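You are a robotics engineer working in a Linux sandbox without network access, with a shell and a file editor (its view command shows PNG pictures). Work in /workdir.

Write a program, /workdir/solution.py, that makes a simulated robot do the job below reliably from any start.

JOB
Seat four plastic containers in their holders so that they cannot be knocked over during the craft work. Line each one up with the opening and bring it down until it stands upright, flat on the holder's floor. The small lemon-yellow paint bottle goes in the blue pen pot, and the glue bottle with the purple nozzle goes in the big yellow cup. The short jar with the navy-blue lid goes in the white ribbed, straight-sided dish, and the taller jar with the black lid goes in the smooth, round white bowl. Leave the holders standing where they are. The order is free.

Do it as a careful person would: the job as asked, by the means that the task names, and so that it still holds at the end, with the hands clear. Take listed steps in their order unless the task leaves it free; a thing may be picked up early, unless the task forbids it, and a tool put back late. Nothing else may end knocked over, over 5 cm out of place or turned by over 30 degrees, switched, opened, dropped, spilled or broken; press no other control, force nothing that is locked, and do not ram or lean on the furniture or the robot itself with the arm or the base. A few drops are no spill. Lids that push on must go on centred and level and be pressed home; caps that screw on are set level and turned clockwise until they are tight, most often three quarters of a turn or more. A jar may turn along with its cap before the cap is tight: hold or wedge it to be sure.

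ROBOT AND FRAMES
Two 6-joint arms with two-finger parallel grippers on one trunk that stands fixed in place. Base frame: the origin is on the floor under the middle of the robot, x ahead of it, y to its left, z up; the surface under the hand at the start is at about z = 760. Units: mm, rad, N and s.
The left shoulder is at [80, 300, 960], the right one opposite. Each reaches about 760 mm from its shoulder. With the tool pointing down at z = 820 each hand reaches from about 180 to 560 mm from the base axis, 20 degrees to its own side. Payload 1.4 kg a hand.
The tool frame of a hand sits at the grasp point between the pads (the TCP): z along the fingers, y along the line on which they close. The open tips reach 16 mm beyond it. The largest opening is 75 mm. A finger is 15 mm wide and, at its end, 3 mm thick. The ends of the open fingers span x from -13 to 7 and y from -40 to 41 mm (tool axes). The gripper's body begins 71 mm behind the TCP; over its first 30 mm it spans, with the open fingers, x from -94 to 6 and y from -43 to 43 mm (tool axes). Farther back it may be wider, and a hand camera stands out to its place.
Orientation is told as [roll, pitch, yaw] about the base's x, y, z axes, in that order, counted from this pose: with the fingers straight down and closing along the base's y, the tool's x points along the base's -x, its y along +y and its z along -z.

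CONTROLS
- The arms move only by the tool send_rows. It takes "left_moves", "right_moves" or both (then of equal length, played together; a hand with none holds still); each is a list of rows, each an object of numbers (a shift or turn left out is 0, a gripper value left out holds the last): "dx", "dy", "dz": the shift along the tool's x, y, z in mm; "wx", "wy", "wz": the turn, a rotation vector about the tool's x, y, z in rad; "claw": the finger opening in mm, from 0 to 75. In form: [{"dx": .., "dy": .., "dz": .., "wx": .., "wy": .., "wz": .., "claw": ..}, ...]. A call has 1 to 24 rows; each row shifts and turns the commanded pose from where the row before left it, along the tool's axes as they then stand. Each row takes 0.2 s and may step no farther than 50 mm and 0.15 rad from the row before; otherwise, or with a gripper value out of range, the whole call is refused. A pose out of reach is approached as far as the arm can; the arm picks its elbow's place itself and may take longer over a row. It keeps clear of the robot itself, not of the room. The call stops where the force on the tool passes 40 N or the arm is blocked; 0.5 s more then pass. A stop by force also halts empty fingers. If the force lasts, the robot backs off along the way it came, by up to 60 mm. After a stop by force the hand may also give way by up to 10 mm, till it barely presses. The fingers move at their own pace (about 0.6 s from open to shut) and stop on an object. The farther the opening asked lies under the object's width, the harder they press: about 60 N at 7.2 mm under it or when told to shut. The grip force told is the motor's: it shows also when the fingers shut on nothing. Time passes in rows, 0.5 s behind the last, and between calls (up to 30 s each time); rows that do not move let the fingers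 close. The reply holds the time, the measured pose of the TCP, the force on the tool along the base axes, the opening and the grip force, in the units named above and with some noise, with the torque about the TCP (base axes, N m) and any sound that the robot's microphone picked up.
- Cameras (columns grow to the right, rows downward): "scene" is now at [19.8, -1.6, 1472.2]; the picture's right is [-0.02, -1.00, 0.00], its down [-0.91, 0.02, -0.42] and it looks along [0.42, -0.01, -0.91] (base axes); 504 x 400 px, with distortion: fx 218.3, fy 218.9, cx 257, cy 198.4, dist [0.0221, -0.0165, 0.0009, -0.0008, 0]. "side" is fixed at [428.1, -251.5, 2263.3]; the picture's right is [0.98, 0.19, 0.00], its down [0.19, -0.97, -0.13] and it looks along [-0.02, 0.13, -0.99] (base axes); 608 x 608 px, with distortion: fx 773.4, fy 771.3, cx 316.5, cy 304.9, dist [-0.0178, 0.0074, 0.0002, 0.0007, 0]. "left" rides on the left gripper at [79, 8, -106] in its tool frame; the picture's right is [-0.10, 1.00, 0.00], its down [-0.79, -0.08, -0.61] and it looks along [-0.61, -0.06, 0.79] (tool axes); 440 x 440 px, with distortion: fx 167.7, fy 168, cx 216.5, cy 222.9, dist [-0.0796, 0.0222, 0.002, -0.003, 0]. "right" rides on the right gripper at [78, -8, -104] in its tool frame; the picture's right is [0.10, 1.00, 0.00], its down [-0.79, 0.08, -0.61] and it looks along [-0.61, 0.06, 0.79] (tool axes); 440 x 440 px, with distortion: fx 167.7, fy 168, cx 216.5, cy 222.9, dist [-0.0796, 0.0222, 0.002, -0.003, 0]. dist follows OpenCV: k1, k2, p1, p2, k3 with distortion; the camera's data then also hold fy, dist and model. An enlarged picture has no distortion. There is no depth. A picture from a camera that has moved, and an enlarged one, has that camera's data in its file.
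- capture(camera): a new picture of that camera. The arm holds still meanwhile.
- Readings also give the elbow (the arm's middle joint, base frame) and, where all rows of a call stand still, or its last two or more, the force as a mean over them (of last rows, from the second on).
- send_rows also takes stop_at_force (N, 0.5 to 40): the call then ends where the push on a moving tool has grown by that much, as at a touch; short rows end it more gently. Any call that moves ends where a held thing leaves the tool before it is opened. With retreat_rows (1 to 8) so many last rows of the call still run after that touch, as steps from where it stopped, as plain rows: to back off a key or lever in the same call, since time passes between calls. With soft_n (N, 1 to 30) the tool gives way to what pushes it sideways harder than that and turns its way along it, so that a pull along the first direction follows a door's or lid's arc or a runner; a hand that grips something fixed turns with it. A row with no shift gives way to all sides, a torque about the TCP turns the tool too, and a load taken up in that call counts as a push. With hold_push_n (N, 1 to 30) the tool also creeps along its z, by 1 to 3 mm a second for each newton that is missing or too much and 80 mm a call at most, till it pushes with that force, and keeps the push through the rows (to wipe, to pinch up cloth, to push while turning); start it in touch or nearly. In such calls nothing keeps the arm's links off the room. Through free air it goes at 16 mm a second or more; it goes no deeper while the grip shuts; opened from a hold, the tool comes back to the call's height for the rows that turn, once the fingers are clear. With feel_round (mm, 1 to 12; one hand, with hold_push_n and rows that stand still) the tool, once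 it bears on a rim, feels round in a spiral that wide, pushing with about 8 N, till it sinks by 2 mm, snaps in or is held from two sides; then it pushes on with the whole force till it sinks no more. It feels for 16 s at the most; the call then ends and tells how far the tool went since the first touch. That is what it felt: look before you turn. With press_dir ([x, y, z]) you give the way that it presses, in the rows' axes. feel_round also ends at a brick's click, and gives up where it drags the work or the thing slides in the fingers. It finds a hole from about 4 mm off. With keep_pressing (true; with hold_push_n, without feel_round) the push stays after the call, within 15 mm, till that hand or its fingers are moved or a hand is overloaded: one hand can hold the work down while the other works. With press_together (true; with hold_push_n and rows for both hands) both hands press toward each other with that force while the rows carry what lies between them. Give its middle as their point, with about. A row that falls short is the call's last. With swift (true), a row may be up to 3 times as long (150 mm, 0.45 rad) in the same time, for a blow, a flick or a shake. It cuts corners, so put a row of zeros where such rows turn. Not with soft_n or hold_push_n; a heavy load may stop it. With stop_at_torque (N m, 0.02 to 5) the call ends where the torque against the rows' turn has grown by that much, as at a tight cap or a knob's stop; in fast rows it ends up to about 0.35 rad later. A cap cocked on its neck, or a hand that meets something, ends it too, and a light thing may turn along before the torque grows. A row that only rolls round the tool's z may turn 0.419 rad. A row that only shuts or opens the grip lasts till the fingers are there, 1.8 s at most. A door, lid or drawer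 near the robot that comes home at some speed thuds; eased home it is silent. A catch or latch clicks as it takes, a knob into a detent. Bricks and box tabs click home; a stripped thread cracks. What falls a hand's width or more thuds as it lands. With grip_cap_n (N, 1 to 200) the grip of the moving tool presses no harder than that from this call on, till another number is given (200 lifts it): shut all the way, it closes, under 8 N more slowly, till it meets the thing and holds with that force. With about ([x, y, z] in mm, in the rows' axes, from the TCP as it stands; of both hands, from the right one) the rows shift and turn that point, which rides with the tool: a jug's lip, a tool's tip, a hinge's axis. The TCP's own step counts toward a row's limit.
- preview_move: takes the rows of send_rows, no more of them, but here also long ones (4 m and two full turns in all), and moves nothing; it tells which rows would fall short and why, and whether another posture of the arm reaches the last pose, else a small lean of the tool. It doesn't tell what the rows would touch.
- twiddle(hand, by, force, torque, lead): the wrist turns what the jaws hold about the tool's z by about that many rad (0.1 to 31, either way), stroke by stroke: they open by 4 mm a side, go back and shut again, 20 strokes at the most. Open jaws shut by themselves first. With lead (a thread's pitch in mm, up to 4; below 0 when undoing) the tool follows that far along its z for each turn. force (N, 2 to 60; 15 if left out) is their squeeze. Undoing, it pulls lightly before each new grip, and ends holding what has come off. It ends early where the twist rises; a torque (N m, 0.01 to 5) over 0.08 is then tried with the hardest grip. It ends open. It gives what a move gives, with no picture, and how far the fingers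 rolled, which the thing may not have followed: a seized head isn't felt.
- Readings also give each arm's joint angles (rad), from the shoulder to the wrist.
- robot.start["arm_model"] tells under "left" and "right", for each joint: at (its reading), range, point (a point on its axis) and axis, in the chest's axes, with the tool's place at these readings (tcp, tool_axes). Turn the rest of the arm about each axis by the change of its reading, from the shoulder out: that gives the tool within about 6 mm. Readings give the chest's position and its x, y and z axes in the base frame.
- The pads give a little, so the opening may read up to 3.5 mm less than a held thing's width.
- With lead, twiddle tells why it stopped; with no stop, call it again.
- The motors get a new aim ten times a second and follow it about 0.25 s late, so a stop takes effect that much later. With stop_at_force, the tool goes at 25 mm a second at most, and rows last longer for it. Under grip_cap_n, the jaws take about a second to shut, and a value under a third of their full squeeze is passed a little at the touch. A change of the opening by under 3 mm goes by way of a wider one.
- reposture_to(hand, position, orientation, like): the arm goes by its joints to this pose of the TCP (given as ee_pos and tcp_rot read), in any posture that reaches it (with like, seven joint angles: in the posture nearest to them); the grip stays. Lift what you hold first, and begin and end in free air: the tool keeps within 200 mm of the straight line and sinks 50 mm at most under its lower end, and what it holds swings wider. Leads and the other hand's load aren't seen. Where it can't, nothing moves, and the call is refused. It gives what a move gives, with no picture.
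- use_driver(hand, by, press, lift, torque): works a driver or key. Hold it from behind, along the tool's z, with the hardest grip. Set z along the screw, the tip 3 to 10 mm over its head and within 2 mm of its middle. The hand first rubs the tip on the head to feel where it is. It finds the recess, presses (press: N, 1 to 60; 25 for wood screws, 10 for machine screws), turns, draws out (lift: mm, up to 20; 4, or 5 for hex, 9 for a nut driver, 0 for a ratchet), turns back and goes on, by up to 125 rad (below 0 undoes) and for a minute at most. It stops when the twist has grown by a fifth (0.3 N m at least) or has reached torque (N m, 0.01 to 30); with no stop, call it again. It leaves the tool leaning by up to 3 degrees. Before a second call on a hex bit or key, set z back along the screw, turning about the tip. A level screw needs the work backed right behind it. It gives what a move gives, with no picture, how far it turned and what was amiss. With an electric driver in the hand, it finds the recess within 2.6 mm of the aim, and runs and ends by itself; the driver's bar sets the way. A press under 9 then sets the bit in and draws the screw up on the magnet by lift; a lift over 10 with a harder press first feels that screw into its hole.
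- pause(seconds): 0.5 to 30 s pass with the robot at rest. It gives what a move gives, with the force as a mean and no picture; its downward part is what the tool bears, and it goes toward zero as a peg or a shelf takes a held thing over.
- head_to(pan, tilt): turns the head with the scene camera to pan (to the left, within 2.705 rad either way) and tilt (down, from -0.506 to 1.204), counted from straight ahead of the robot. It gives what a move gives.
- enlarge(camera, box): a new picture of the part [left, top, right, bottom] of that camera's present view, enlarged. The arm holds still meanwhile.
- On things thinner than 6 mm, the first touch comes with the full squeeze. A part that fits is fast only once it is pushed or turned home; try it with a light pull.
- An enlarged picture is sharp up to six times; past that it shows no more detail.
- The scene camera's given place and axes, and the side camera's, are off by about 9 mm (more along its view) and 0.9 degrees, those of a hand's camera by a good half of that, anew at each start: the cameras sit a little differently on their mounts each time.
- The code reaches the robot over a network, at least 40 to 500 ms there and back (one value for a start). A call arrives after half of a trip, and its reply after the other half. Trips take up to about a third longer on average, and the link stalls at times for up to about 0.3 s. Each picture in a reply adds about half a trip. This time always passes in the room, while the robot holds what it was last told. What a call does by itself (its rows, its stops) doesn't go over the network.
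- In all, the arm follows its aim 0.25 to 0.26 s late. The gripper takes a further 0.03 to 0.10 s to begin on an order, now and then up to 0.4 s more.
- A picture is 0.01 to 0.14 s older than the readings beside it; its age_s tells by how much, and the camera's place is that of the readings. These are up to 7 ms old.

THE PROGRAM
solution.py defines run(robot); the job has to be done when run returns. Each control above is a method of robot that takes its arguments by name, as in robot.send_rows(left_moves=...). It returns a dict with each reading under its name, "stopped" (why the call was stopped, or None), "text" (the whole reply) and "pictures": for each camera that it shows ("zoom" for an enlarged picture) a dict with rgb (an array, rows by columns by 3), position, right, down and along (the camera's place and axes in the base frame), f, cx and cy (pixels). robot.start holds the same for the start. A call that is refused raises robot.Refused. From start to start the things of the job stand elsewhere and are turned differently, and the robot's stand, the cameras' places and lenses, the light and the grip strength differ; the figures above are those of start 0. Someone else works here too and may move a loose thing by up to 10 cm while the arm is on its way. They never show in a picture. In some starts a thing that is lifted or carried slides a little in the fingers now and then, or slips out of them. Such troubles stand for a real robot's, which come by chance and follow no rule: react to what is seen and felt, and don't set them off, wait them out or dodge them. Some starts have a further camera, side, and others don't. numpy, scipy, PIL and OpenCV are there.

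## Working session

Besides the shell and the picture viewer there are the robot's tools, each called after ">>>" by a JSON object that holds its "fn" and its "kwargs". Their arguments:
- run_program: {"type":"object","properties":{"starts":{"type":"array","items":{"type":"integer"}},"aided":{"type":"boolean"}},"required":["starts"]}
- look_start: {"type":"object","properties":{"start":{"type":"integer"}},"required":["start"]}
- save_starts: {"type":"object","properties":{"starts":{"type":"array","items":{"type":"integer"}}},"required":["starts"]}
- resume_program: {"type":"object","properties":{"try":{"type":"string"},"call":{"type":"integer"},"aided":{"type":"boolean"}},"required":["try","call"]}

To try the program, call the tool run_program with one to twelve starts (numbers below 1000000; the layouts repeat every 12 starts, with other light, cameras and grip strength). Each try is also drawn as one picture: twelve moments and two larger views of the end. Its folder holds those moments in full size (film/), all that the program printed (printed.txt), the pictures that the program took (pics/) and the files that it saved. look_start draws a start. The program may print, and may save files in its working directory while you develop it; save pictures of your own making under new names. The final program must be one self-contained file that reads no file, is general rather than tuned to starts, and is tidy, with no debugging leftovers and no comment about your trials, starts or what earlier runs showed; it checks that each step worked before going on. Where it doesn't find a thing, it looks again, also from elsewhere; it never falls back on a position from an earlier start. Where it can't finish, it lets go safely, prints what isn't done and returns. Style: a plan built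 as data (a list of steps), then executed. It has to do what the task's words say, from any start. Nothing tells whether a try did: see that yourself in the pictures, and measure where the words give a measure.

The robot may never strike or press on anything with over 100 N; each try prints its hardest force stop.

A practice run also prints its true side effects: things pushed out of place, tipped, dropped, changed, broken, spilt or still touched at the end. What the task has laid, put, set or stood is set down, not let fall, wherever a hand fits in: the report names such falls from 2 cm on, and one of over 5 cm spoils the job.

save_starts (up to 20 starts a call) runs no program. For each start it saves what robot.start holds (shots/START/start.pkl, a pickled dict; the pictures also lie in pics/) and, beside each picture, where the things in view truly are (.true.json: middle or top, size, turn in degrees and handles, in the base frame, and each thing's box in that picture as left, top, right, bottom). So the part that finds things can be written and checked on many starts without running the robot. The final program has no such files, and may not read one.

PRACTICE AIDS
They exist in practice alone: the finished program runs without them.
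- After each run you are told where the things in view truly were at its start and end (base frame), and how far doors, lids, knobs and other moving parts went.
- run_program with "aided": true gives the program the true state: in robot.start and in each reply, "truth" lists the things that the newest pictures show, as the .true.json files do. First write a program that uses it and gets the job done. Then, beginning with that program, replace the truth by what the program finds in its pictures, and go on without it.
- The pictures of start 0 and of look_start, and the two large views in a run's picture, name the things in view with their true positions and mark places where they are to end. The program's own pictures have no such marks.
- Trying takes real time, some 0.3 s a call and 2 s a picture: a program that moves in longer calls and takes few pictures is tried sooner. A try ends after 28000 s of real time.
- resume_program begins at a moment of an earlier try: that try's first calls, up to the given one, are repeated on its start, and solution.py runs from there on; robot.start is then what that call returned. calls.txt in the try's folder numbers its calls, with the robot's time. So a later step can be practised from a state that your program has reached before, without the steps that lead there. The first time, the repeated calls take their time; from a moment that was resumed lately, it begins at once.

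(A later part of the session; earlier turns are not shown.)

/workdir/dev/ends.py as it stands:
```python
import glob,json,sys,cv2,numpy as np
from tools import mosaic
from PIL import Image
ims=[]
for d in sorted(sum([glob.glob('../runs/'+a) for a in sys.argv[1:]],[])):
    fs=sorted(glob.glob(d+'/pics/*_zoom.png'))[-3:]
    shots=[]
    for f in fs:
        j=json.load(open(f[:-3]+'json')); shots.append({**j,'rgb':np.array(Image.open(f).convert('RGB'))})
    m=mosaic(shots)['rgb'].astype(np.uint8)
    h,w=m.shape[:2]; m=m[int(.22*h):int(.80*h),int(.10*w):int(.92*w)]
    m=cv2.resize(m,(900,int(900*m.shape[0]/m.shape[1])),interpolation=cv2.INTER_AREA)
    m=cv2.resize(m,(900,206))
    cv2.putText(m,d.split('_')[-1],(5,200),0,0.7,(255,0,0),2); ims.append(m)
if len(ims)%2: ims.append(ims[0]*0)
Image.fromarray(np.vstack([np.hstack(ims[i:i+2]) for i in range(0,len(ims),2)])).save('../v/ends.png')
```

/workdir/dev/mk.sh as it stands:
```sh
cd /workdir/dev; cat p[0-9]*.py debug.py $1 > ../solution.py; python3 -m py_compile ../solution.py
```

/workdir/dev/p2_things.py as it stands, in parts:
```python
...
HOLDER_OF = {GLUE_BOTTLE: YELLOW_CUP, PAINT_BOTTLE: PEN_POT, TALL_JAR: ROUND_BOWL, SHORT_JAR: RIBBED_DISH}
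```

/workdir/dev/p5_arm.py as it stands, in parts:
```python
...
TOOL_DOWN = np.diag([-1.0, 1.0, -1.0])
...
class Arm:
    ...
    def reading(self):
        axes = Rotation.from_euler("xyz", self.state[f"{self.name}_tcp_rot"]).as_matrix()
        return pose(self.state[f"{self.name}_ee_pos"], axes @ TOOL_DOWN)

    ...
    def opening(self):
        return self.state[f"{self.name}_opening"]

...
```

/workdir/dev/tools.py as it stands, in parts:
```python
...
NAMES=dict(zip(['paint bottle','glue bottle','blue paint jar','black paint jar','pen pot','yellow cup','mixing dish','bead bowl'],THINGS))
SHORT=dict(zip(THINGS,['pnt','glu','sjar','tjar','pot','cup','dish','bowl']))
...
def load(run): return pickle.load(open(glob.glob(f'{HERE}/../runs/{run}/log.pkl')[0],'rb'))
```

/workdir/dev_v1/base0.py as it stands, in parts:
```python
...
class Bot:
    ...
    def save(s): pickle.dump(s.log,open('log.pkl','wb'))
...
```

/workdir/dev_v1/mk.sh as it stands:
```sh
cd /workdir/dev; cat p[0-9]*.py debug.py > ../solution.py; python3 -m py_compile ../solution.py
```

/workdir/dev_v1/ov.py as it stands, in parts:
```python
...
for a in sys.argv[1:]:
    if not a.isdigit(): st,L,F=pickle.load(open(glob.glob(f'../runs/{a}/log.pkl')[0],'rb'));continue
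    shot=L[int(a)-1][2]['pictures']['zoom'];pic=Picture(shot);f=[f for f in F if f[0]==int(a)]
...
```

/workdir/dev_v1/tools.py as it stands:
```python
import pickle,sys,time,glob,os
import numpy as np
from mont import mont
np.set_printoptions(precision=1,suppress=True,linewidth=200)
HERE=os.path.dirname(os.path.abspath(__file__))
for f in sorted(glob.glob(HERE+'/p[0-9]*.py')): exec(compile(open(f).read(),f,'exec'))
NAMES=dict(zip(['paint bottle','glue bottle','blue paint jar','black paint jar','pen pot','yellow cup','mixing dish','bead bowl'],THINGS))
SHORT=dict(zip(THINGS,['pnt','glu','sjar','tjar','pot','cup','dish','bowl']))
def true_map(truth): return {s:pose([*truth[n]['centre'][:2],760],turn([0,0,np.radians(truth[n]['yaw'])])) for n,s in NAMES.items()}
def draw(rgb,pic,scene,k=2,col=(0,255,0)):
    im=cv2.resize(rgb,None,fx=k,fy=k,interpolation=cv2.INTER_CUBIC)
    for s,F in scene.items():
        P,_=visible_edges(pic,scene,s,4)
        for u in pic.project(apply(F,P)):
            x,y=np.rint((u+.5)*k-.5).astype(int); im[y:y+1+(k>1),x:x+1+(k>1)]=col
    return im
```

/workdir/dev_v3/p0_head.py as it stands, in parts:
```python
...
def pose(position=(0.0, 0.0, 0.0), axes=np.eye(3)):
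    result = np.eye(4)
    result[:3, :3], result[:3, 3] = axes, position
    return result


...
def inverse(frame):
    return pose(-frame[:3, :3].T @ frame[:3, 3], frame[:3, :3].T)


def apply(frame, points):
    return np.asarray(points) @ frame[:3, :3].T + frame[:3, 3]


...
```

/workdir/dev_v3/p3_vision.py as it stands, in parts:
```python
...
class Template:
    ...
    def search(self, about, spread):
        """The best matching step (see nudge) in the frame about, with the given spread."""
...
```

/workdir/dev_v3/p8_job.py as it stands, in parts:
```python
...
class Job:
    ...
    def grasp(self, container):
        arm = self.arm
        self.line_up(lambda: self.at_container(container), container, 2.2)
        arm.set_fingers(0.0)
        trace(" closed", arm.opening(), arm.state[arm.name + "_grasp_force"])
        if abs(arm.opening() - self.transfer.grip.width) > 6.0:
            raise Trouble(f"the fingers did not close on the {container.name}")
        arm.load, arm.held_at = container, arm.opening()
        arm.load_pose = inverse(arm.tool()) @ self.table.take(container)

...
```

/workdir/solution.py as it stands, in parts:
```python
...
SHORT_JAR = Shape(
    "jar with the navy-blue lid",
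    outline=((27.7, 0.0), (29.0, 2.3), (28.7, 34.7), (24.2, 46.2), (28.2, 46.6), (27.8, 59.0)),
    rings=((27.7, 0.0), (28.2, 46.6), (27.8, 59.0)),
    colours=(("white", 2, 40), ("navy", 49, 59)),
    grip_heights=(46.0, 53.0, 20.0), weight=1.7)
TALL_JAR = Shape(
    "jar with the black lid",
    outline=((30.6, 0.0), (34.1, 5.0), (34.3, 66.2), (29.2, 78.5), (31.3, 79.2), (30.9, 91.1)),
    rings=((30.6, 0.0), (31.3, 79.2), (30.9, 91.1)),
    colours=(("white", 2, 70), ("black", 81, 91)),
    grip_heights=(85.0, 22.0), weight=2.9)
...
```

View /workdir/v/slip42.png

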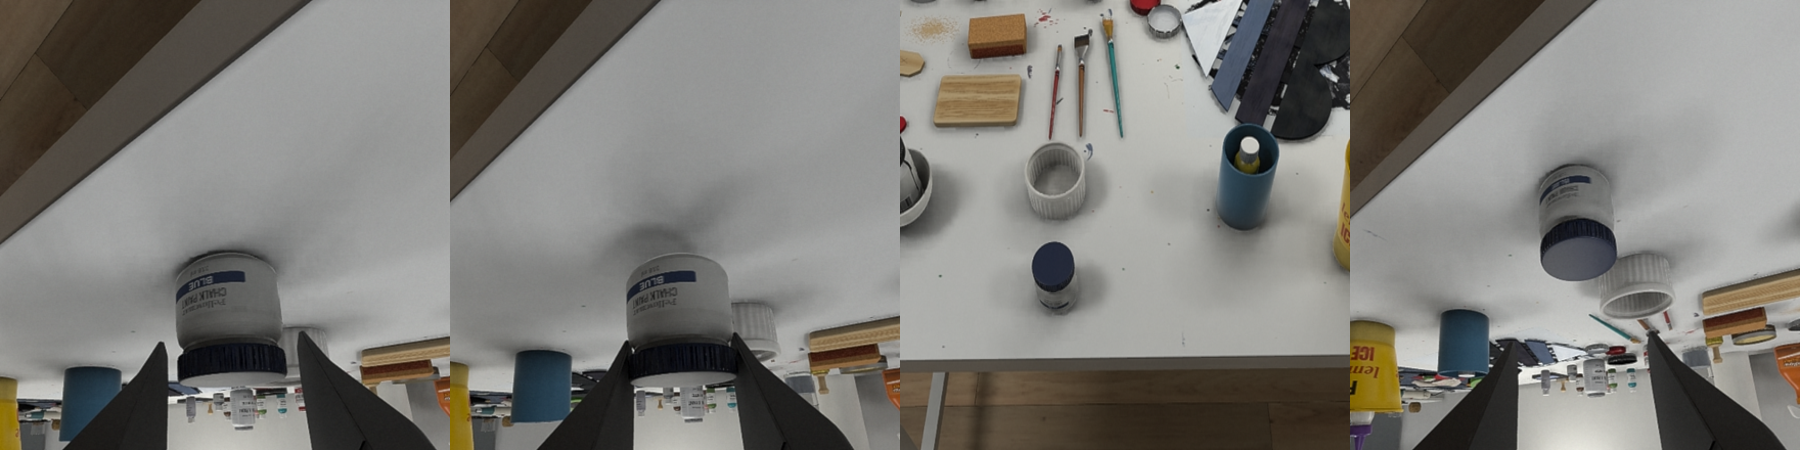

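>>> {"fn": "run_program", "kwargs": {"starts": [1200,2402,3603,4804,6005,7206,8407,9608,10809,12010,13211]}}

```text
start 1200: the program ran to its end; ended at 375 s after 204 calls; force stops 0; side effects: none; picture: runs/022_start1200/film.png
truly, at the start (base frame, mm): paint bottle middle [423.0, 22.0, 806.0], turned 131.0 degrees; pen pot middle [552.0, -121.0, 809.0], turned 76.0 degrees; blue paint jar middle [430.0, 130.0, 788.0], turned -90.0 degrees; mixing dish middle [549.0, 76.0, 783.0], turned 47.0 degrees; glue bottle middle [390.0, -71.0, 847.0], turned 177.0 degrees; yellow cup middle [514.0, -398.0, 835.0], turned 78.0 degrees; black paint jar middle [408.0, 361.0, 804.0], turned -92.0 degrees; bead bowl middle [575.0, 293.0, 785.0], turned -85.0 degrees; black paint lid middle [408.0, 361.0, 845.0], turned -92.0 degrees; blue paint lid middle [430.0, 130.0, 813.0], turned -90.0 degrees; bottle cap middle [423.0, 22.0, 848.0], turned 131.0 degrees; small wooden heart middle [679.0, 410.0, 763.0], turned -80.0 degrees; pine plaque middle [730.0, 270.0, 766.0], turned -90.0 degrees; wooden star middle [743.0, 476.0, 763.0], turned -70.0 degrees; fine brush middle [749.0, 141.0, 764.0], turned -2.0 degrees; slatted wooden heart middle [829.0, -218.0, 764.0], turned 154.0 degrees
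truly, at the end (base frame, mm): paint bottle middle [556.0, -120.0, 810.0], turned 115.0 degrees; pen pot middle [552.0, -121.0, 809.0], turned 76.0 degrees; blue paint jar middle [549.0, 76.0, 796.0], turned -86.0 degrees; mixing dish middle [549.0, 76.0, 783.0], turned 47.0 degrees; glue bottle middle [516.0, -399.0, 883.0], turned 139.0 degrees; yellow cup middle [516.0, -398.0, 835.0], turned 78.0 degrees; black paint jar middle [585.0, 305.0, 818.0], turned -101.0 degrees; bead bowl middle [585.0, 305.0, 785.0], turned -72.0 degrees
carry: the jar with the black lid slipped out of the fingers
lift: the jar with the black lid slipped out of the fingers

start 2402: the program ran to its end; ended at 305 s after 167 calls; force stops 0; side effects: none; picture: runs/022_start2402/film.png
truly, at the start (base frame, mm): paint bottle middle [531.0, -54.0, 806.0], turned -102.0 degrees; pen pot middle [618.0, -137.0, 809.0], turned 177.0 degrees; blue paint jar middle [480.0, 130.0, 788.0], turned -90.0 degrees; mixing dish middle [600.0, 87.0, 783.0], turned -127.0 degrees; glue bottle middle [427.0, -143.0, 847.0], turned 141.0 degrees; yellow cup middle [581.0, -336.0, 835.0], turned -60.0 degrees; black paint jar middle [491.0, 310.0, 804.0], turned -88.0 degrees; bead bowl middle [622.0, 241.0, 785.0], turned -76.0 degrees; black paint lid middle [491.0, 310.0, 845.0], turned -88.0 degrees; blue paint lid middle [480.0, 130.0, 813.0], turned -90.0 degrees; bottle cap middle [531.0, -54.0, 848.0], turned -102.0 degrees; small wooden heart middle [729.0, 410.0, 763.0], turned -80.0 degrees; pine plaque middle [780.0, 270.0, 766.0], turned -90.0 degrees; wooden star middle [793.0, 476.0, 763.0], turned -70.0 degrees
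truly, at the end (base frame, mm): paint bottle middle [627.0, -142.0, 810.0], turned -112.0 degrees; pen pot middle [618.0, -137.0, 809.0], turned 177.0 degrees; blue paint jar middle [600.0, 87.0, 796.0], turned -86.0 degrees; mixing dish middle [600.0, 87.0, 783.0], turned -127.0 degrees; glue bottle middle [584.0, -337.0, 884.0], turned 117.0 degrees; yellow cup middle [584.0, -337.0, 835.0], turned -60.0 degrees; black paint jar middle [622.0, 241.0, 818.0], turned -104.0 degrees; bead bowl middle [622.0, 241.0, 785.0], turned -76.0 degrees
lift: the jar with the navy-blue lid slipped out of the fingers

start 3603: the program ran to its end; ended at 327 s after 176 calls; force stops 0; side effects: none; picture: runs/022_start3603/film.png
truly, at the start (base frame, mm): paint bottle middle [441.0, 8.0, 806.0], turned -36.0 degrees; pen pot middle [592.0, -109.0, 809.0], turned 48.0 degrees; blue paint jar middle [480.0, 130.0, 788.0], turned -90.0 degrees; mixing dish middle [624.0, 110.0, 783.0], turned -127.0 degrees; glue bottle middle [573.0, -228.0, 847.0], turned -148.0 degrees; yellow cup middle [549.0, -379.0, 835.0], turned -173.0 degrees; black paint jar middle [481.0, 395.0, 804.0], turned -51.0 degrees; bead bowl middle [487.0, 269.0, 785.0], turned -175.0 degrees; black paint lid middle [481.0, 395.0, 845.0], turned -51.0 degrees; blue paint lid middle [480.0, 130.0, 813.0], turned -90.0 degrees; bottle cap middle [441.0, 8.0, 848.0], turned -36.0 degrees; small wooden heart middle [729.0, 410.0, 763.0], turned -80.0 degrees; pine plaque middle [780.0, 270.0, 766.0], turned -90.0 degrees; wooden star middle [793.0, 476.0, 763.0], turned -70.0 degrees
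truly, at the end (base frame, mm): paint bottle middle [596.0, -109.0, 810.0], turned -53.0 degrees; pen pot middle [592.0, -109.0, 809.0], turned 48.0 degrees; blue paint jar middle [623.0, 111.0, 796.0], turned -90.0 degrees; mixing dish middle [624.0, 110.0, 783.0], turned -127.0 degrees; glue bottle middle [551.0, -379.0, 883.0], turned -164.0 degrees; yellow cup middle [551.0, -380.0, 835.0], turned -172.0 degrees; black paint jar middle [487.0, 269.0, 818.0], turned -67.0 degrees; bead bowl middle [487.0, 269.0, 785.0], turned -175.0 degrees
check_hold: the jar with the navy-blue lid has slid too far to be carried
lift: the jar with the navy-blue lid slipped out of the fingers

start 4804: the program ran to its end; ended at 356 s after 170 calls; force stops 0; side effects: none; picture: runs/022_start4804/film.png
truly, at the start (base frame, mm): paint bottle middle [451.0, -109.0, 806.0], turned 32.0 degrees; pen pot middle [545.0, -131.0, 809.0], turned -64.0 degrees; blue paint jar middle [430.0, 80.0, 788.0], turned -90.0 degrees; mixing dish middle [538.0, 21.0, 783.0], turned -162.0 degrees; glue bottle middle [407.0, -208.0, 847.0], turned -38.0 degrees; yellow cup middle [475.0, -350.0, 835.0], turned -84.0 degrees; black paint jar middle [438.0, 199.0, 804.0], turned 9.0 degrees; bead bowl middle [566.0, 275.0, 785.0], turned -73.0 degrees; black paint lid middle [438.0, 199.0, 845.0], turned 9.0 degrees; blue paint lid middle [430.0, 80.0, 813.0], turned -90.0 degrees; bottle cap middle [451.0, -109.0, 848.0], turned 32.0 degrees; small wooden heart middle [679.0, 360.0, 763.0], turned -80.0 degrees; pine plaque middle [730.0, 220.0, 766.0], turned -90.0 degrees; wooden star middle [743.0, 426.0, 763.0], turned -70.0 degrees; fine brush middle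 [749.0, 91.0, 764.0], turned -2.0 degrees; wooden tag middle [810.0, 370.0, 763.0], turned -102.0 degrees
truly, at the end (base frame, mm): paint bottle middle [549.0, -130.0, 810.0], turned 26.0 degrees; pen pot middle [545.0, -131.0, 809.0], turned -64.0 degrees; blue paint jar middle [539.0, 19.0, 796.0], turned -107.0 degrees; mixing dish middle [538.0, 21.0, 783.0], turned -161.0 degrees; glue bottle middle [477.0, -349.0, 883.0], turned -66.0 degrees; yellow cup middle [476.0, -349.0, 835.0], turned -84.0 degrees; black paint jar middle [566.0, 275.0, 818.0], turned 23.0 degrees; bead bowl middle [566.0, 275.0, 785.0], turned -73.0 degrees
lift: the glue bottle slipped out of the fingers

start 6005: the program ran to its end; ended at 245 s after 151 calls; force stops 0; side effects: none; picture: runs/022_start6005/film.png
truly, at the start (base frame, mm): paint bottle middle [399.0, -18.0, 806.0], turned -168.0 degrees; pen pot middle [529.0, -35.0, 809.0], turned 70.0 degrees; blue paint jar middle [430.0, 130.0, 788.0], turned -90.0 degrees; mixing dish middle [562.0, 111.0, 783.0], turned -118.0 degrees; glue bottle middle [386.0, -239.0, 847.0], turned -89.0 degrees; yellow cup middle [475.0, -354.0, 835.0], turned -177.0 degrees; black paint jar middle [445.0, 328.0, 804.0], turned -141.0 degrees; bead bowl middle [568.0, 299.0, 785.0], turned 4.0 degrees; black paint lid middle [445.0, 328.0, 845.0], turned -141.0 degrees; blue paint lid middle [430.0, 130.0, 813.0], turned -90.0 degrees; bottle cap middle [399.0, -18.0, 848.0], turned -168.0 degrees; small wooden heart middle [679.0, 410.0, 763.0], turned -80.0 degrees; pine plaque middle [730.0, 270.0, 766.0], turned -90.0 degrees; wooden star middle [743.0, 476.0, 763.0], turned -70.0 degrees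; fine brush middle [749.0, 141.0, 764.0], turned -2.0 degrees; wooden tag middle [810.0, 420.0, 763.0], turned -102.0 degrees
truly, at the end (base frame, mm): paint bottle middle [530.0, -36.0, 810.0], turned -174.0 degrees; pen pot middle [529.0, -35.0, 809.0], turned 70.0 degrees; blue paint jar middle [565.0, 111.0, 796.0], turned -86.0 degrees; mixing dish middle [562.0, 111.0, 783.0], turned -118.0 degrees; glue bottle middle [476.0, -353.0, 883.0], turned -110.0 degrees; yellow cup middle [475.0, -354.0, 835.0], turned -178.0 degrees; black paint jar middle [568.0, 299.0, 818.0], turned -147.0 degrees; bead bowl middle [568.0, 299.0, 785.0], turned 4.0 degrees

start 7206: the program ran to its end; ended at 274 s after 149 calls; force stops 0; side effects: none; picture: runs/022_start7206/film.png
truly, at the start (base frame, mm): paint bottle middle [427.0, 44.0, 806.0], turned 130.0 degrees; pen pot middle [600.0, -157.0, 809.0], turned -52.0 degrees; blue paint jar middle [480.0, 130.0, 788.0], turned -90.0 degrees; mixing dish middle [623.0, 125.0, 783.0], turned -76.0 degrees; glue bottle middle [468.0, -115.0, 847.0], turned -45.0 degrees; yellow cup middle [530.0, -317.0, 835.0], turned -18.0 degrees; black paint jar middle [442.0, 307.0, 804.0], turned 46.0 degrees; bead bowl middle [603.0, 360.0, 785.0], turned 51.0 degrees; black paint lid middle [442.0, 307.0, 845.0], turned 46.0 degrees; blue paint lid middle [480.0, 130.0, 813.0], turned -90.0 degrees; bottle cap middle [427.0, 44.0, 848.0], turned 130.0 degrees; small wooden heart middle [729.0, 410.0, 763.0], turned -80.0 degrees; pine plaque middle [780.0, 270.0, 766.0], turned -90.0 degrees; wooden star middle [793.0, 476.0, 763.0], turned -70.0 degrees
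truly, at the end (base frame, mm): paint bottle middle [602.0, -156.0, 810.0], turned 103.0 degrees; pen pot middle [600.0, -157.0, 809.0], turned -52.0 degrees; blue paint jar middle [623.0, 129.0, 796.0], turned -86.0 degrees; mixing dish middle [623.0, 126.0, 783.0], turned -76.0 degrees; glue bottle middle [533.0, -317.0, 884.0], turned -71.0 degrees; yellow cup middle [533.0, -316.0, 835.0], turned -17.0 degrees; black paint jar middle [603.0, 360.0, 818.0], turned 51.0 degrees; bead bowl middle [603.0, 360.0, 785.0], turned 51.0 degrees

start 8407: the program ran to its end; ended at 249 s after 153 calls; force stops 0; side effects: none; picture: runs/022_start8407/film.png
truly, at the start (base frame, mm): paint bottle middle [439.0, 24.0, 806.0], turned -50.0 degrees; pen pot middle [522.0, -175.0, 809.0], turned 173.0 degrees; blue paint jar middle [430.0, 130.0, 788.0], turned -90.0 degrees; mixing dish middle [570.0, 113.0, 783.0], turned -44.0 degrees; glue bottle middle [413.0, -216.0, 847.0], turned -176.0 degrees; yellow cup middle [515.0, -359.0, 835.0], turned -44.0 degrees; black paint jar middle [416.0, 317.0, 804.0], turned 64.0 degrees; bead bowl middle [601.0, 273.0, 785.0], turned 98.0 degrees; black paint lid middle [416.0, 317.0, 845.0], turned 64.0 degrees; blue paint lid middle [430.0, 130.0, 813.0], turned -90.0 degrees; bottle cap middle [439.0, 24.0, 848.0], turned -51.0 degrees; small wooden heart middle [679.0, 410.0, 763.0], turned -80.0 degrees; pine plaque middle [730.0, 270.0, 766.0], turned -90.0 degrees; wooden star middle [743.0, 476.0, 763.0], turned -70.0 degrees; fine brush middle [749.0, 141.0, 764.0], turned -2.0 degrees; slatted wooden heart middle [829.0, -218.0, 764.0], turned 154.0 degrees
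truly, at the end (base frame, mm): paint bottle middle [528.0, -174.0, 810.0], turned -76.0 degrees; pen pot middle [522.0, -175.0, 809.0], turned 173.0 degrees; blue paint jar middle [573.0, 113.0, 796.0], turned -86.0 degrees; mixing dish middle [570.0, 113.0, 783.0], turned -44.0 degrees; glue bottle middle [516.0, -360.0, 883.0], turned 158.0 degrees; yellow cup middle [518.0, -360.0, 835.0], turned -44.0 degrees; black paint jar middle [601.0, 273.0, 818.0], turned 59.0 degrees; bead bowl middle [601.0, 273.0, 785.0], turned 98.0 degrees

start 9608: the program ran to its end; ended at 256 s after 148 calls; force stops 0; side effects: none; picture: runs/022_start9608/film.png
truly, at the start (base frame, mm): paint bottle middle [561.0, 46.0, 806.0], turned -157.0 degrees; pen pot middle [483.0, -67.0, 809.0], turned -44.0 degrees; blue paint jar middle [430.0, 180.0, 788.0], turned -90.0 degrees; mixing dish middle [550.0, 159.0, 783.0], turned -15.0 degrees; glue bottle middle [412.0, 35.0, 847.0], turned -15.0 degrees; yellow cup middle [527.0, -252.0, 835.0], turned 58.0 degrees; black paint jar middle [402.0, 345.0, 804.0], turned 144.0 degrees; bead bowl middle [543.0, 421.0, 785.0], turned 102.0 degrees; black paint lid middle [402.0, 345.0, 845.0], turned 144.0 degrees; blue paint lid middle [430.0, 180.0, 813.0], turned -90.0 degrees; bottle cap middle [561.0, 46.0, 848.0], turned -157.0 degrees; small wooden heart middle [679.0, 460.0, 763.0], turned -80.0 degrees; pine plaque middle [730.0, 320.0, 766.0], turned -90.0 degrees; fine brush middle [749.0, 191.0, 764.0], turned -2.0 degrees; wooden star middle [743.0, 526.0, 763.0], turned -70.0 degrees; wide brush middle [760.0, 146.0, 765.0], turned 2.0 degrees
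truly, at the end (base frame, mm): paint bottle middle [486.0, -70.0, 810.0], turned -173.0 degrees; pen pot middle [483.0, -67.0, 809.0], turned -44.0 degrees; blue paint jar middle [551.0, 160.0, 796.0], turned -96.0 degrees; mixing dish middle [550.0, 159.0, 783.0], turned -15.0 degrees; glue bottle middle [527.0, -253.0, 883.0], turned -60.0 degrees; yellow cup middle [528.0, -252.0, 835.0], turned 59.0 degrees; black paint jar middle [543.0, 421.0, 818.0], turned 149.0 degrees; bead bowl middle [543.0, 421.0, 785.0], turned 102.0 degrees; black paint lid middle [543.0, 421.0, 859.0], turned 149.0 degrees

start 10809: the program ran to its end; ended at 248 s after 148 calls; force stops 0; side effects: none; picture: runs/022_start10809/film.png
truly, at the start (base frame, mm): paint bottle middle [454.0, 39.0, 806.0], turned 167.0 degrees; pen pot middle [503.0, -84.0, 809.0], turned -159.0 degrees; blue paint jar middle [430.0, 180.0, 788.0], turned -90.0 degrees; mixing dish middle [561.0, 43.0, 783.0], turned 91.0 degrees; glue bottle middle [497.0, -193.0, 847.0], turned 52.0 degrees; yellow cup middle [514.0, -344.0, 835.0], turned -111.0 degrees; black paint jar middle [440.0, 444.0, 804.0], turned 134.0 degrees; bead bowl middle [444.0, 302.0, 785.0], turned 101.0 degrees; blue paint lid middle [430.0, 180.0, 813.0], turned -90.0 degrees; black paint lid middle [440.0, 444.0, 845.0], turned 134.0 degrees; bottle cap middle [454.0, 39.0, 848.0], turned 167.0 degrees; small wooden heart middle [679.0, 460.0, 763.0], turned -80.0 degrees; pine plaque middle [730.0, 320.0, 766.0], turned -90.0 degrees; fine brush middle [749.0, 191.0, 764.0], turned -2.0 degrees; wooden star middle [743.0, 526.0, 763.0], turned -70.0 degrees; wide brush middle [760.0, 146.0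, 765.0], turned 2.0 degrees
truly, at the end (base frame, mm): paint bottle middle [507.0, -81.0, 810.0], turned 151.0 degrees; pen pot middle [503.0, -84.0, 809.0], turned -159.0 degrees; blue paint jar middle [563.0, 41.0, 796.0], turned -126.0 degrees; mixing dish middle [561.0, 43.0, 783.0], turned 91.0 degrees; glue bottle middle [515.0, -343.0, 883.0], turned 30.0 degrees; yellow cup middle [515.0, -344.0, 835.0], turned -111.0 degrees; black paint jar middle [444.0, 302.0, 818.0], turned 108.0 degrees; bead bowl middle [444.0, 302.0, 785.0], turned 101.0 degrees; black paint lid middle [444.0, 302.0, 859.0], turned 108.0 degrees

start 12010: the program ran to its end; ended at 297 s after 157 calls; force stops 0; side effects: none; picture: runs/022_start12010/film.png
truly, at the start (base frame, mm): paint bottle middle [446.0, 20.0, 806.0], turned -152.0 degrees; pen pot middle [599.0, -116.0, 809.0], turned 164.0 degrees; blue paint jar middle [480.0, 130.0, 788.0], turned -90.0 degrees; mixing dish middle [595.0, 69.0, 783.0], turned -174.0 degrees; glue bottle middle [462.0, -124.0, 847.0], turned -125.0 degrees; yellow cup middle [466.0, -295.0, 835.0], turned -9.0 degrees; black paint jar middle [458.0, 283.0, 804.0], turned -21.0 degrees; bead bowl middle [595.0, 237.0, 785.0], turned 20.0 degrees; black paint lid middle [458.0, 283.0, 845.0], turned -21.0 degrees; blue paint lid middle [480.0, 130.0, 813.0], turned -90.0 degrees; bottle cap middle [446.0, 20.0, 848.0], turned -152.0 degrees; small wooden heart middle [729.0, 410.0, 763.0], turned -80.0 degrees; pine plaque middle [780.0, 270.0, 766.0], turned -90.0 degrees; wooden star middle [793.0, 476.0, 763.0], turned -70.0 degrees
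truly, at the end (base frame, mm): paint bottle middle [604.0, -115.0, 810.0], turned -168.0 degrees; pen pot middle [599.0, -116.0, 809.0], turned 164.0 degrees; blue paint jar middle [601.0, 67.0, 796.0], turned -86.0 degrees; mixing dish middle [595.0, 69.0, 783.0], turned -174.0 degrees; glue bottle middle [468.0, -295.0, 883.0], turned -153.0 degrees; yellow cup middle [469.0, -295.0, 835.0], turned -9.0 degrees; black paint jar middle [595.0, 237.0, 818.0], turned -27.0 degrees; bead bowl middle [595.0, 237.0, 785.0], turned 19.0 degrees

start 13211: the program ran to its end; ended at 245 s after 151 calls; force stops 0; side effects: none; picture: runs/022_start13211/film.png
truly, at the start (base frame, mm): paint bottle middle [393.0, -36.0, 806.0], turned 156.0 degrees; pen pot middle [535.0, -67.0, 809.0], turned -29.0 degrees; blue paint jar middle [430.0, 130.0, 788.0], turned -90.0 degrees; mixing dish middle [544.0, 56.0, 783.0], turned -70.0 degrees; glue bottle middle [403.0, -256.0, 847.0], turned -31.0 degrees; yellow cup middle [537.0, -286.0, 835.0], turned -173.0 degrees; black paint jar middle [427.0, 382.0, 804.0], turned 3.0 degrees; bead bowl middle [603.0, 286.0, 785.0], turned -96.0 degrees; black paint lid middle [427.0, 382.0, 845.0], turned 3.0 degrees; blue paint lid middle [430.0, 130.0, 813.0], turned -90.0 degrees; bottle cap middle [393.0, -36.0, 848.0], turned 156.0 degrees; small wooden heart middle [679.0, 410.0, 763.0], turned -80.0 degrees; pine plaque middle [730.0, 270.0, 766.0], turned -90.0 degrees; fine brush middle [749.0, 141.0, 764.0], turned -2.0 degrees; wooden tag middle [810.0, 420.0, 763.0], turned -102.0 degrees
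truly, at the end (base frame, mm): paint bottle middle [541.0, -65.0, 810.0], turned 150.0 degrees; pen pot middle [535.0, -67.0, 809.0], turned -29.0 degrees; blue paint jar middle [545.0, 54.0, 796.0], turned -96.0 degrees; mixing dish middle [544.0, 56.0, 783.0], turned -70.0 degrees; glue bottle middle [538.0, -286.0, 883.0], turned -40.0 degrees; yellow cup middle [538.0, -287.0, 835.0], turned -174.0 degrees; black paint jar middle [603.0, 286.0, 818.0], turned -3.0 degrees; bead bowl middle [603.0, 286.0, 785.0], turned -96.0 degrees
```

```bash
cd /workdir/dev && python3 ends.py '022_*' && cat > strip.py <<'E'
import sys,glob,cv2,numpy as np
from PIL import Image
run,a,b=sys.argv[1],int(sys.argv[2]),int(sys.argv[3])
fs=[f for f in sorted(glob.glob(f'../runs/{run}/pics/*_zoom.png')) if a<=int(f.split('/')[-1][:3])<=b]
ims=[]
for f in fs:
    m=np.array(Image.open(f).convert('RGB').resize((260,260))); cv2.putText(m,f.split('/')[-1][:3],(3,18),0,0.6,(255,0,0),2); ims.append(m)
while len(ims)%7: ims.append(ims[0]*0)
Image.fromarray(np.vstack([np.hstack(ims[i:i+7]) for i in range(0,len(ims),7)])).save('../v/strip.png'); print(len(fs))
E
python3 strip.py 022_start1200 108 175
```

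```text
24
```

View /workdir/v/strip.png

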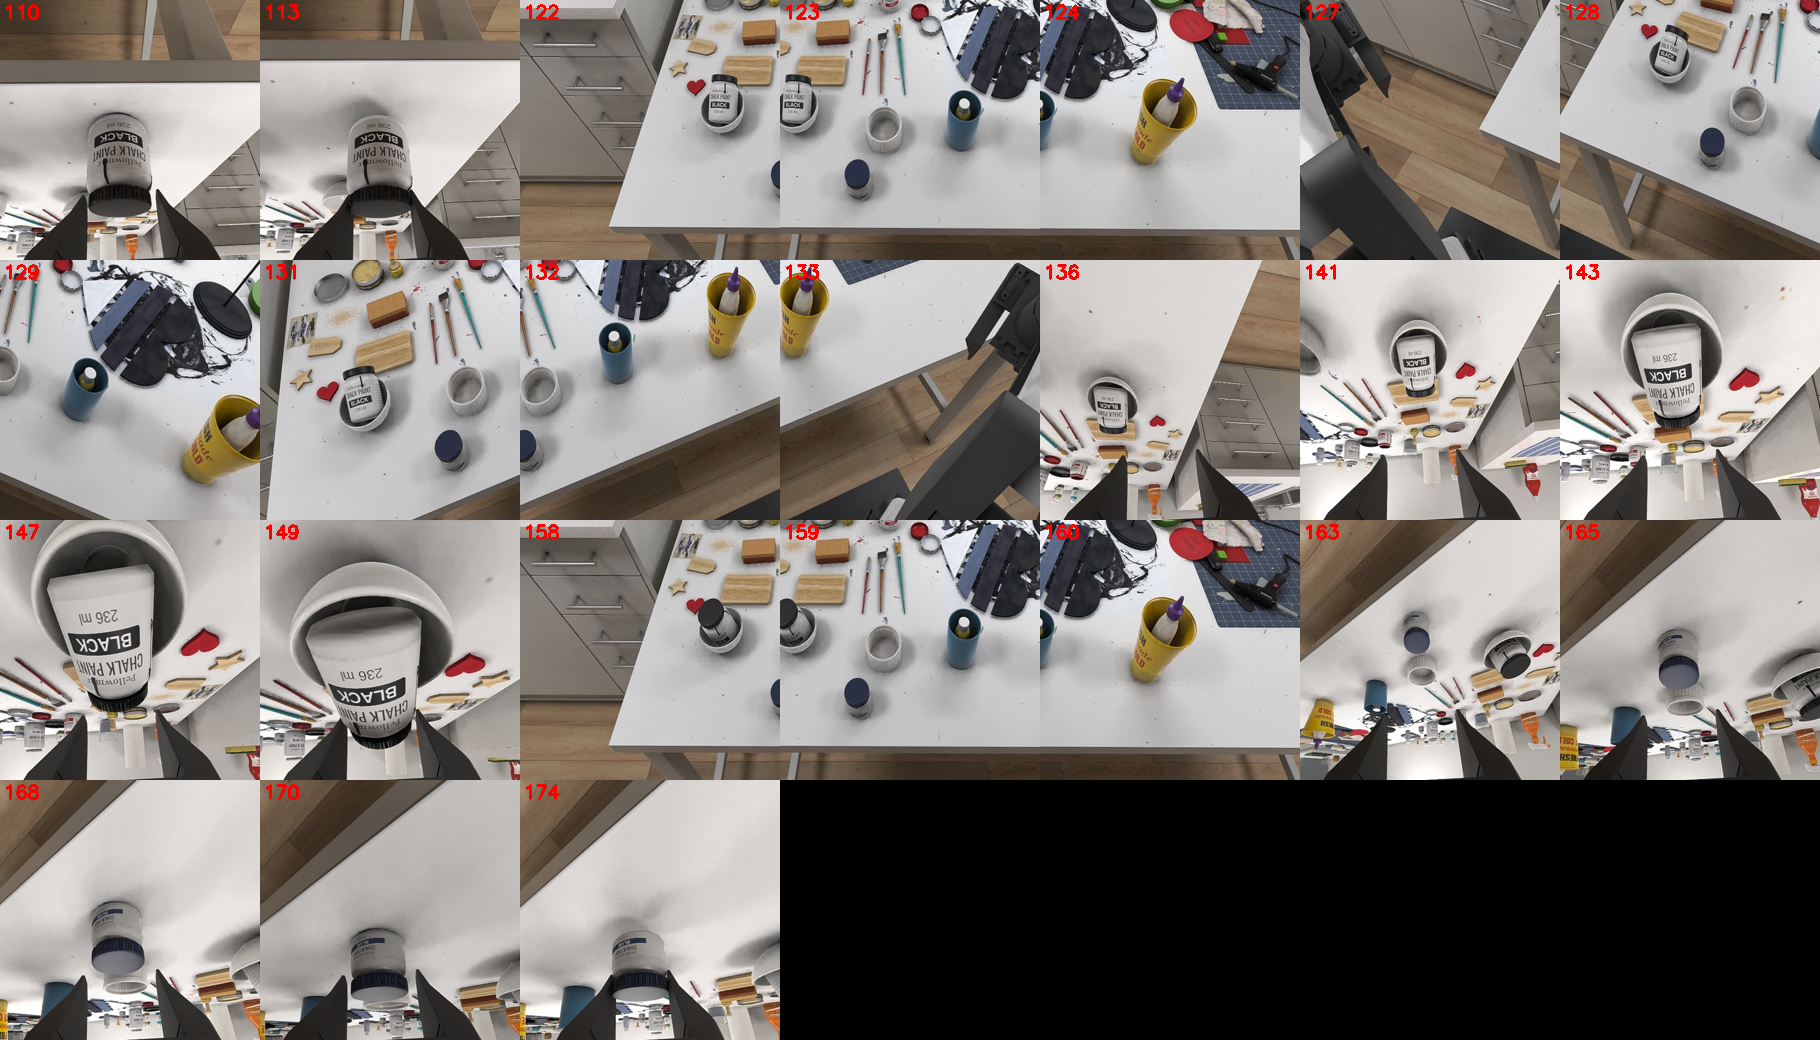

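View /workdir/v/ends.png

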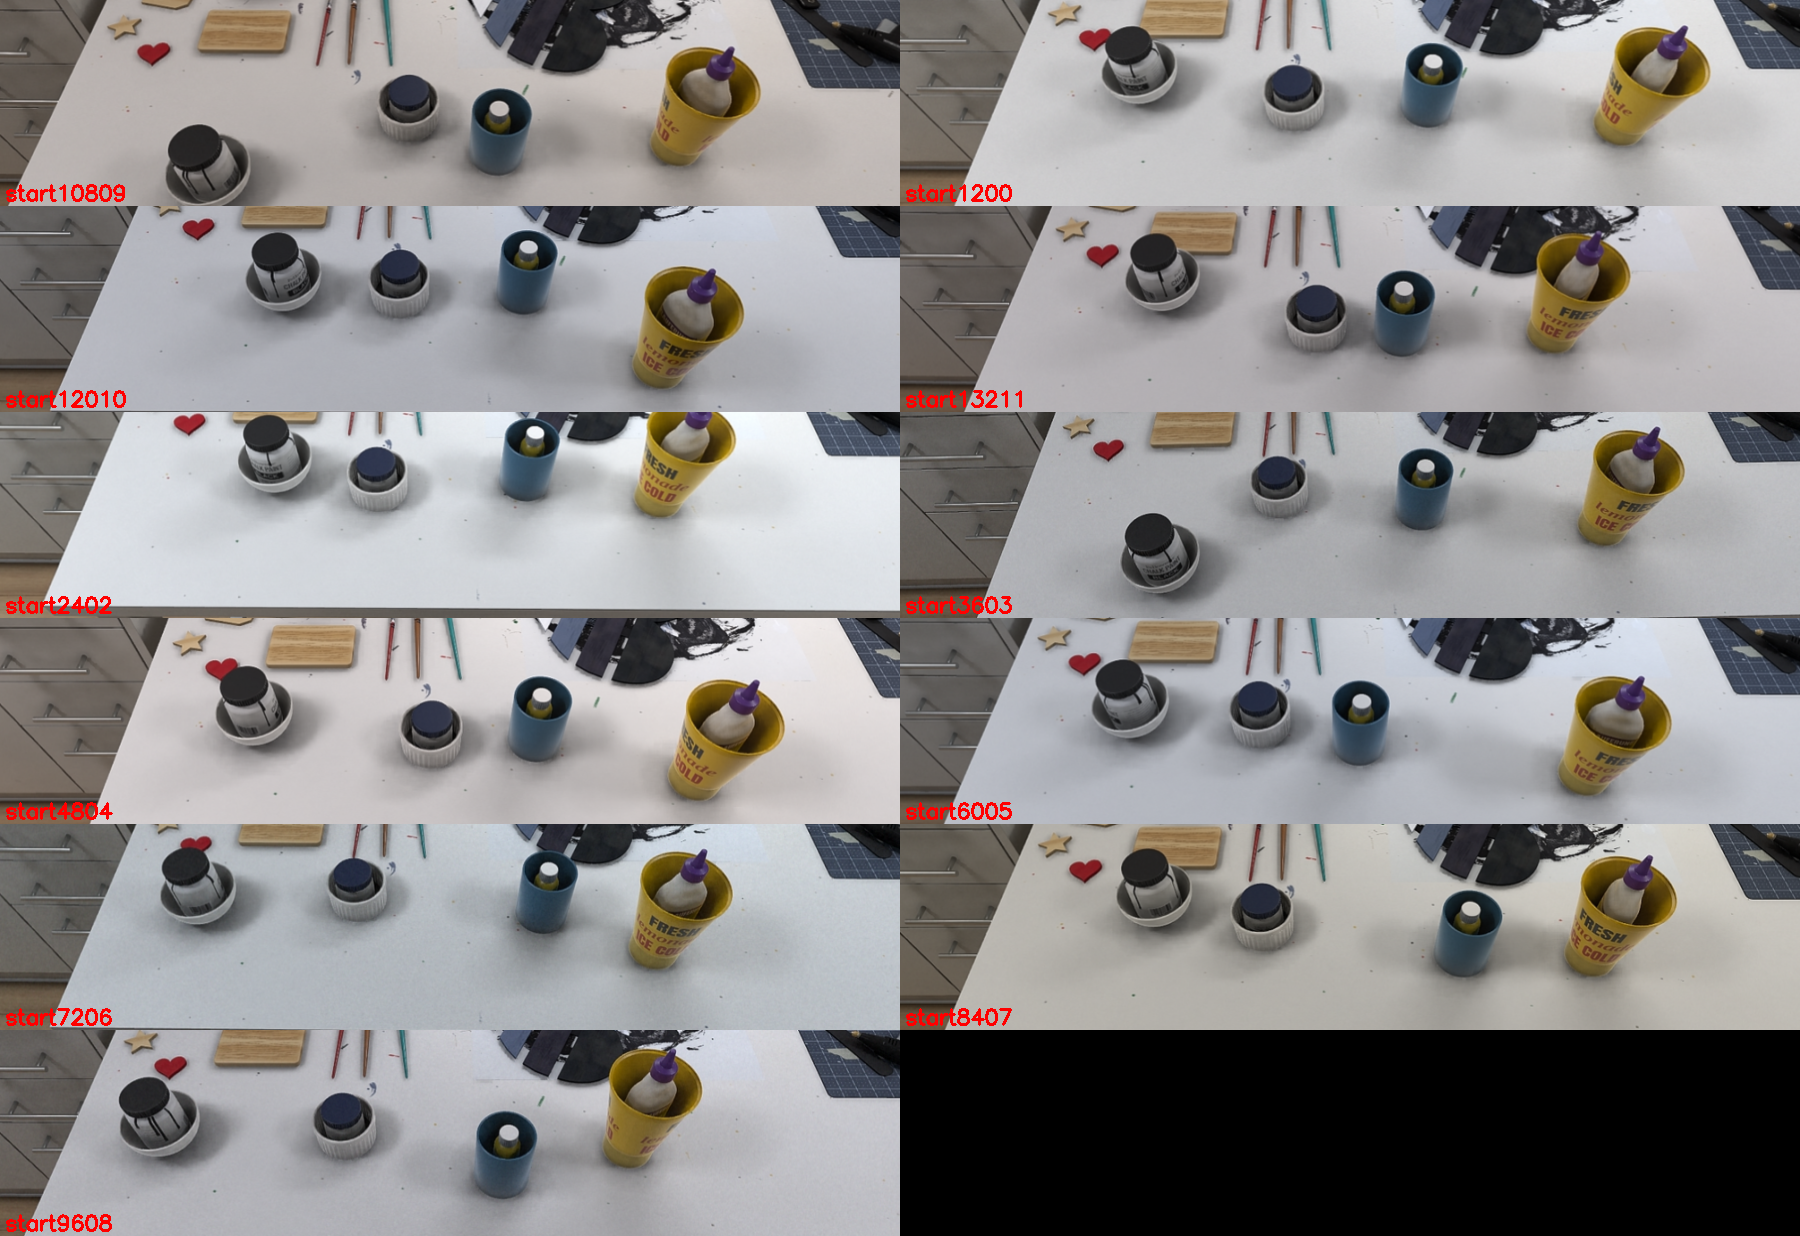

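```bash
cd /workdir/dev && python3 strip.py 022_start1200 186 260; for f in ../runs/01[2457]_*/trace.txt; do awk -v f=$(basename $(dirname $f)) '/^\[[0-9]+\] [A-Z_]+ /{st=$2" "$3} /track search|  load/{last=$0} /slid|slipped out/{print f, st, "|", substr(last,1,90), "|", substr($0,1,70)}' $f; done | sed 's/  */ /g' | python3 -c "
import sys,re
for l in sys.stdin:
    m=re.search(r'search \[([^\]]*)\]',l)
    if 'slipped' in l or 'too far' in l or (m and sum(float(x)**2 for x in m[1].split())>30): print(l.rstrip()[:190])
" | head -50
```

```text
18
015_start21 TROUBLE the | | [118] TROUBLE the jar with the navy-blue lid slipped out of the finger
015_start22 TROUBLE the | | [90] TROUBLE the jar with the black lid slipped out of the fingers
015_start22 TROUBLE the | | [139] TROUBLE the jar with the navy-blue lid slipped out of the finger
017_start8 TROUBLE the | | [176] TROUBLE the jar with the black lid slipped out of the fingers
```

View /workdir/v/strip.png

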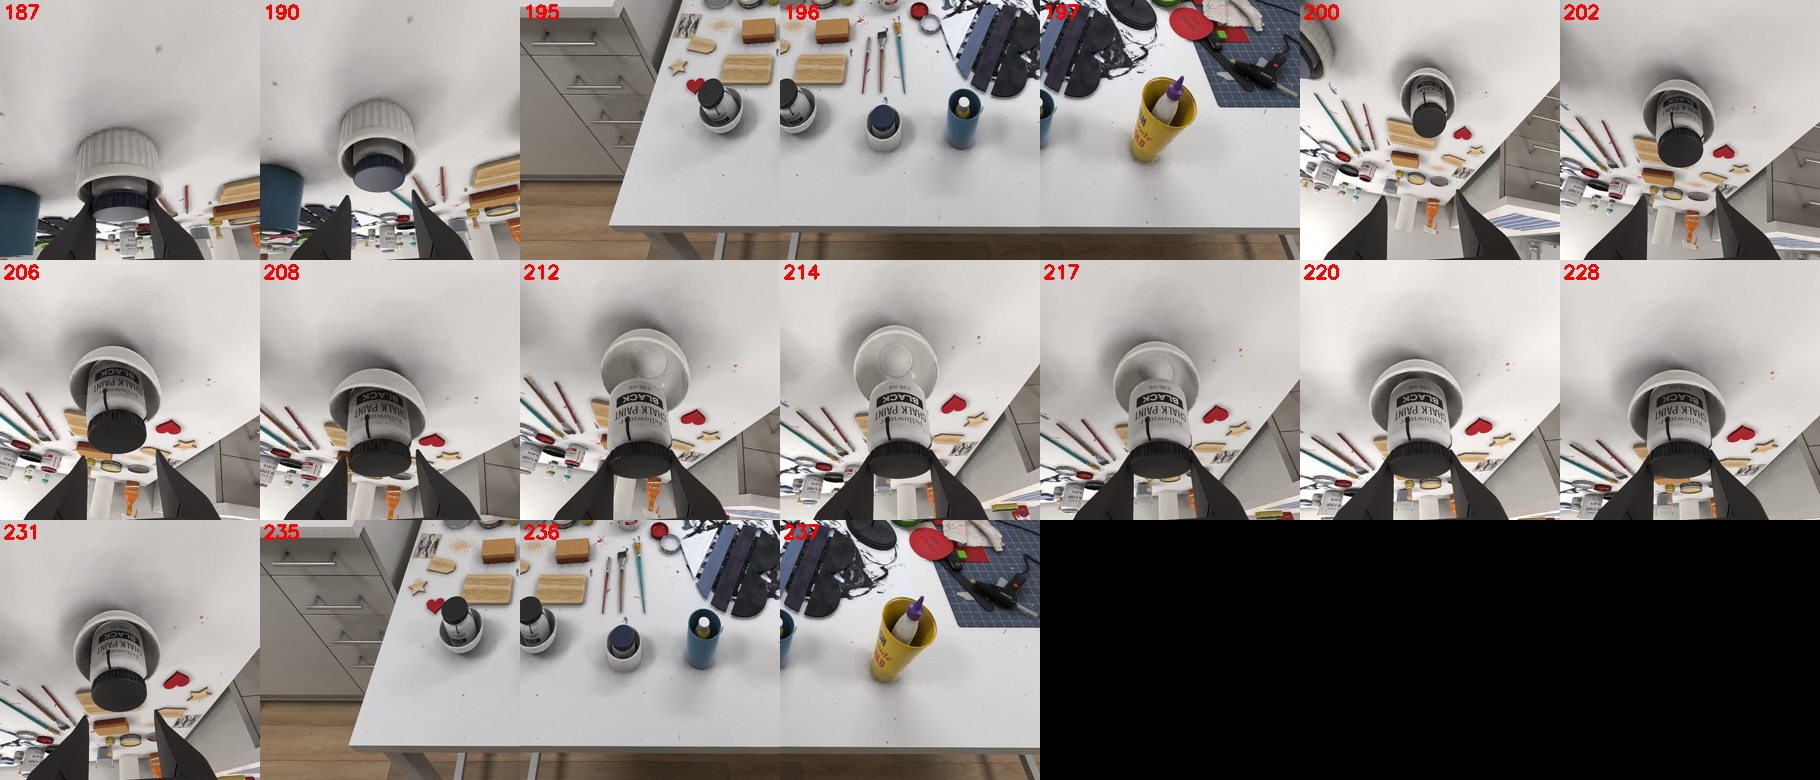

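```bash
cd /workdir/dev && cat > slides.py <<'E'
# true shift of the held thing in the (read) tool frame between successive pictures
from tools import *
def rd(r,n): return pose(r[n+'_ee_pos'],Rotation.from_euler('xyz',r[n+'_tcp_rot']).as_matrix()@TOOL_DOWN)
for f in sorted(sum([glob.glob(f'../runs/{a}/log.pkl') for a in sys.argv[1:]],[])):
    st,L,_=pickle.load(open(f,'rb')); state=st; prev={}
    for i,(n,k,r) in enumerate(L):
        if 'left_ee_pos' in r:
            for a in ('left','right'):
                if state[a+'_grasp_force']>20 and state[a+'_opening']>15 and r[a+'_opening']<state[a+'_opening']-6:
                    print(f.split('/')[2],i+1,'LOST',state[a+'_opening'],r[a+'_opening'],'moved',np.subtract(r[a+'_ee_pos'],state[a+'_ee_pos']),r['stopped'])
            state=r
        if n=='enlarge' and k['camera']!='scene':
            a=k['camera']; T=rd(state,a)
            for t in r.get('truth',[]):
                s=NAMES.get(t['name'])
                if s in HOLDER_OF:
                    p=apply(inverse(T),t['centre'])
                    if np.linalg.norm(p)<90:
                        if s in prev and state[a+'_grasp_force']>20:
                            d=T[:3,:3]@(p-prev[s][0])
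                            if np.linalg.norm(d)>5.5 and d[2]<-3: print(f.split('/')[2],i+1,SHORT[s],'base',d,'tool',p-prev[s][0],'z',prev[s][1],t['centre'][2],'tilt',t['tilt'],'op',state[a+'_opening'])
                        prev[s]=(p,t['centre'][2])
E
python3 slides.py '01[012459]_*' '017_*' | cut -c1-170 | head -60
```

```text
011_start6 115 LOST 56.0 0.0 moved [52.4 -5.9 68. ] stopped in row 8 (left hand): the held thing left the tool; the commanded pose is now the measured one
011_start6 136 LOST 56.0 0.0 moved [148.4   5.8  66.4] stopped in row 13 (left hand): the held thing left the tool; the commanded pose is now the measured one
012_start15 20 glu base [ 0.3  2.9 -5.6] tool [3.9 2.9 4.1] z 870.0 1019.0 tilt 0 op 28.3
012_start15 116 sjar base [ -3.7   0.2 -20.3] tool [15.5 -1.3 13.6] z 788.0 792.0 tilt 1 op 53.9
015_start21 118 LOST 55.9 0.0 moved [ 7.2 -2.5 32.5] stopped in row 8 (left hand): the held thing left the tool; the commanded pose is now the measured one
015_start22 90 LOST 62.3 0.0 moved [10.6  0.4 38.2] stopped in row 10 (left hand): the held thing left the tool; the commanded pose is now the measured one
015_start22 139 LOST 56.5 0.0 moved [ 7.5 -2.3 33. ] stopped in row 9 (left hand): the held thing left the tool; the commanded pose is now the measured one
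017_start8 176 LOST 62.0 0.0 moved [49.1 18.8 81.4] stopped in row 8 (left hand): the held thing left the tool; the commanded pose is now the measured one
```

```bash
cd /workdir/dev && cp ../solution.py ../dev_v3/final_solution.py && cp p[0-9]*.py ../dev_v3/ && cat > deep.py <<'E'


TALL_JAR.grip_heights = (60.0, 85.0, 22.0)
SHORT_JAR.grip_heights = (36.0, 46.0, 53.0, 20.0)
E
sh mk.sh deep.py
```

```text
(no output)
```

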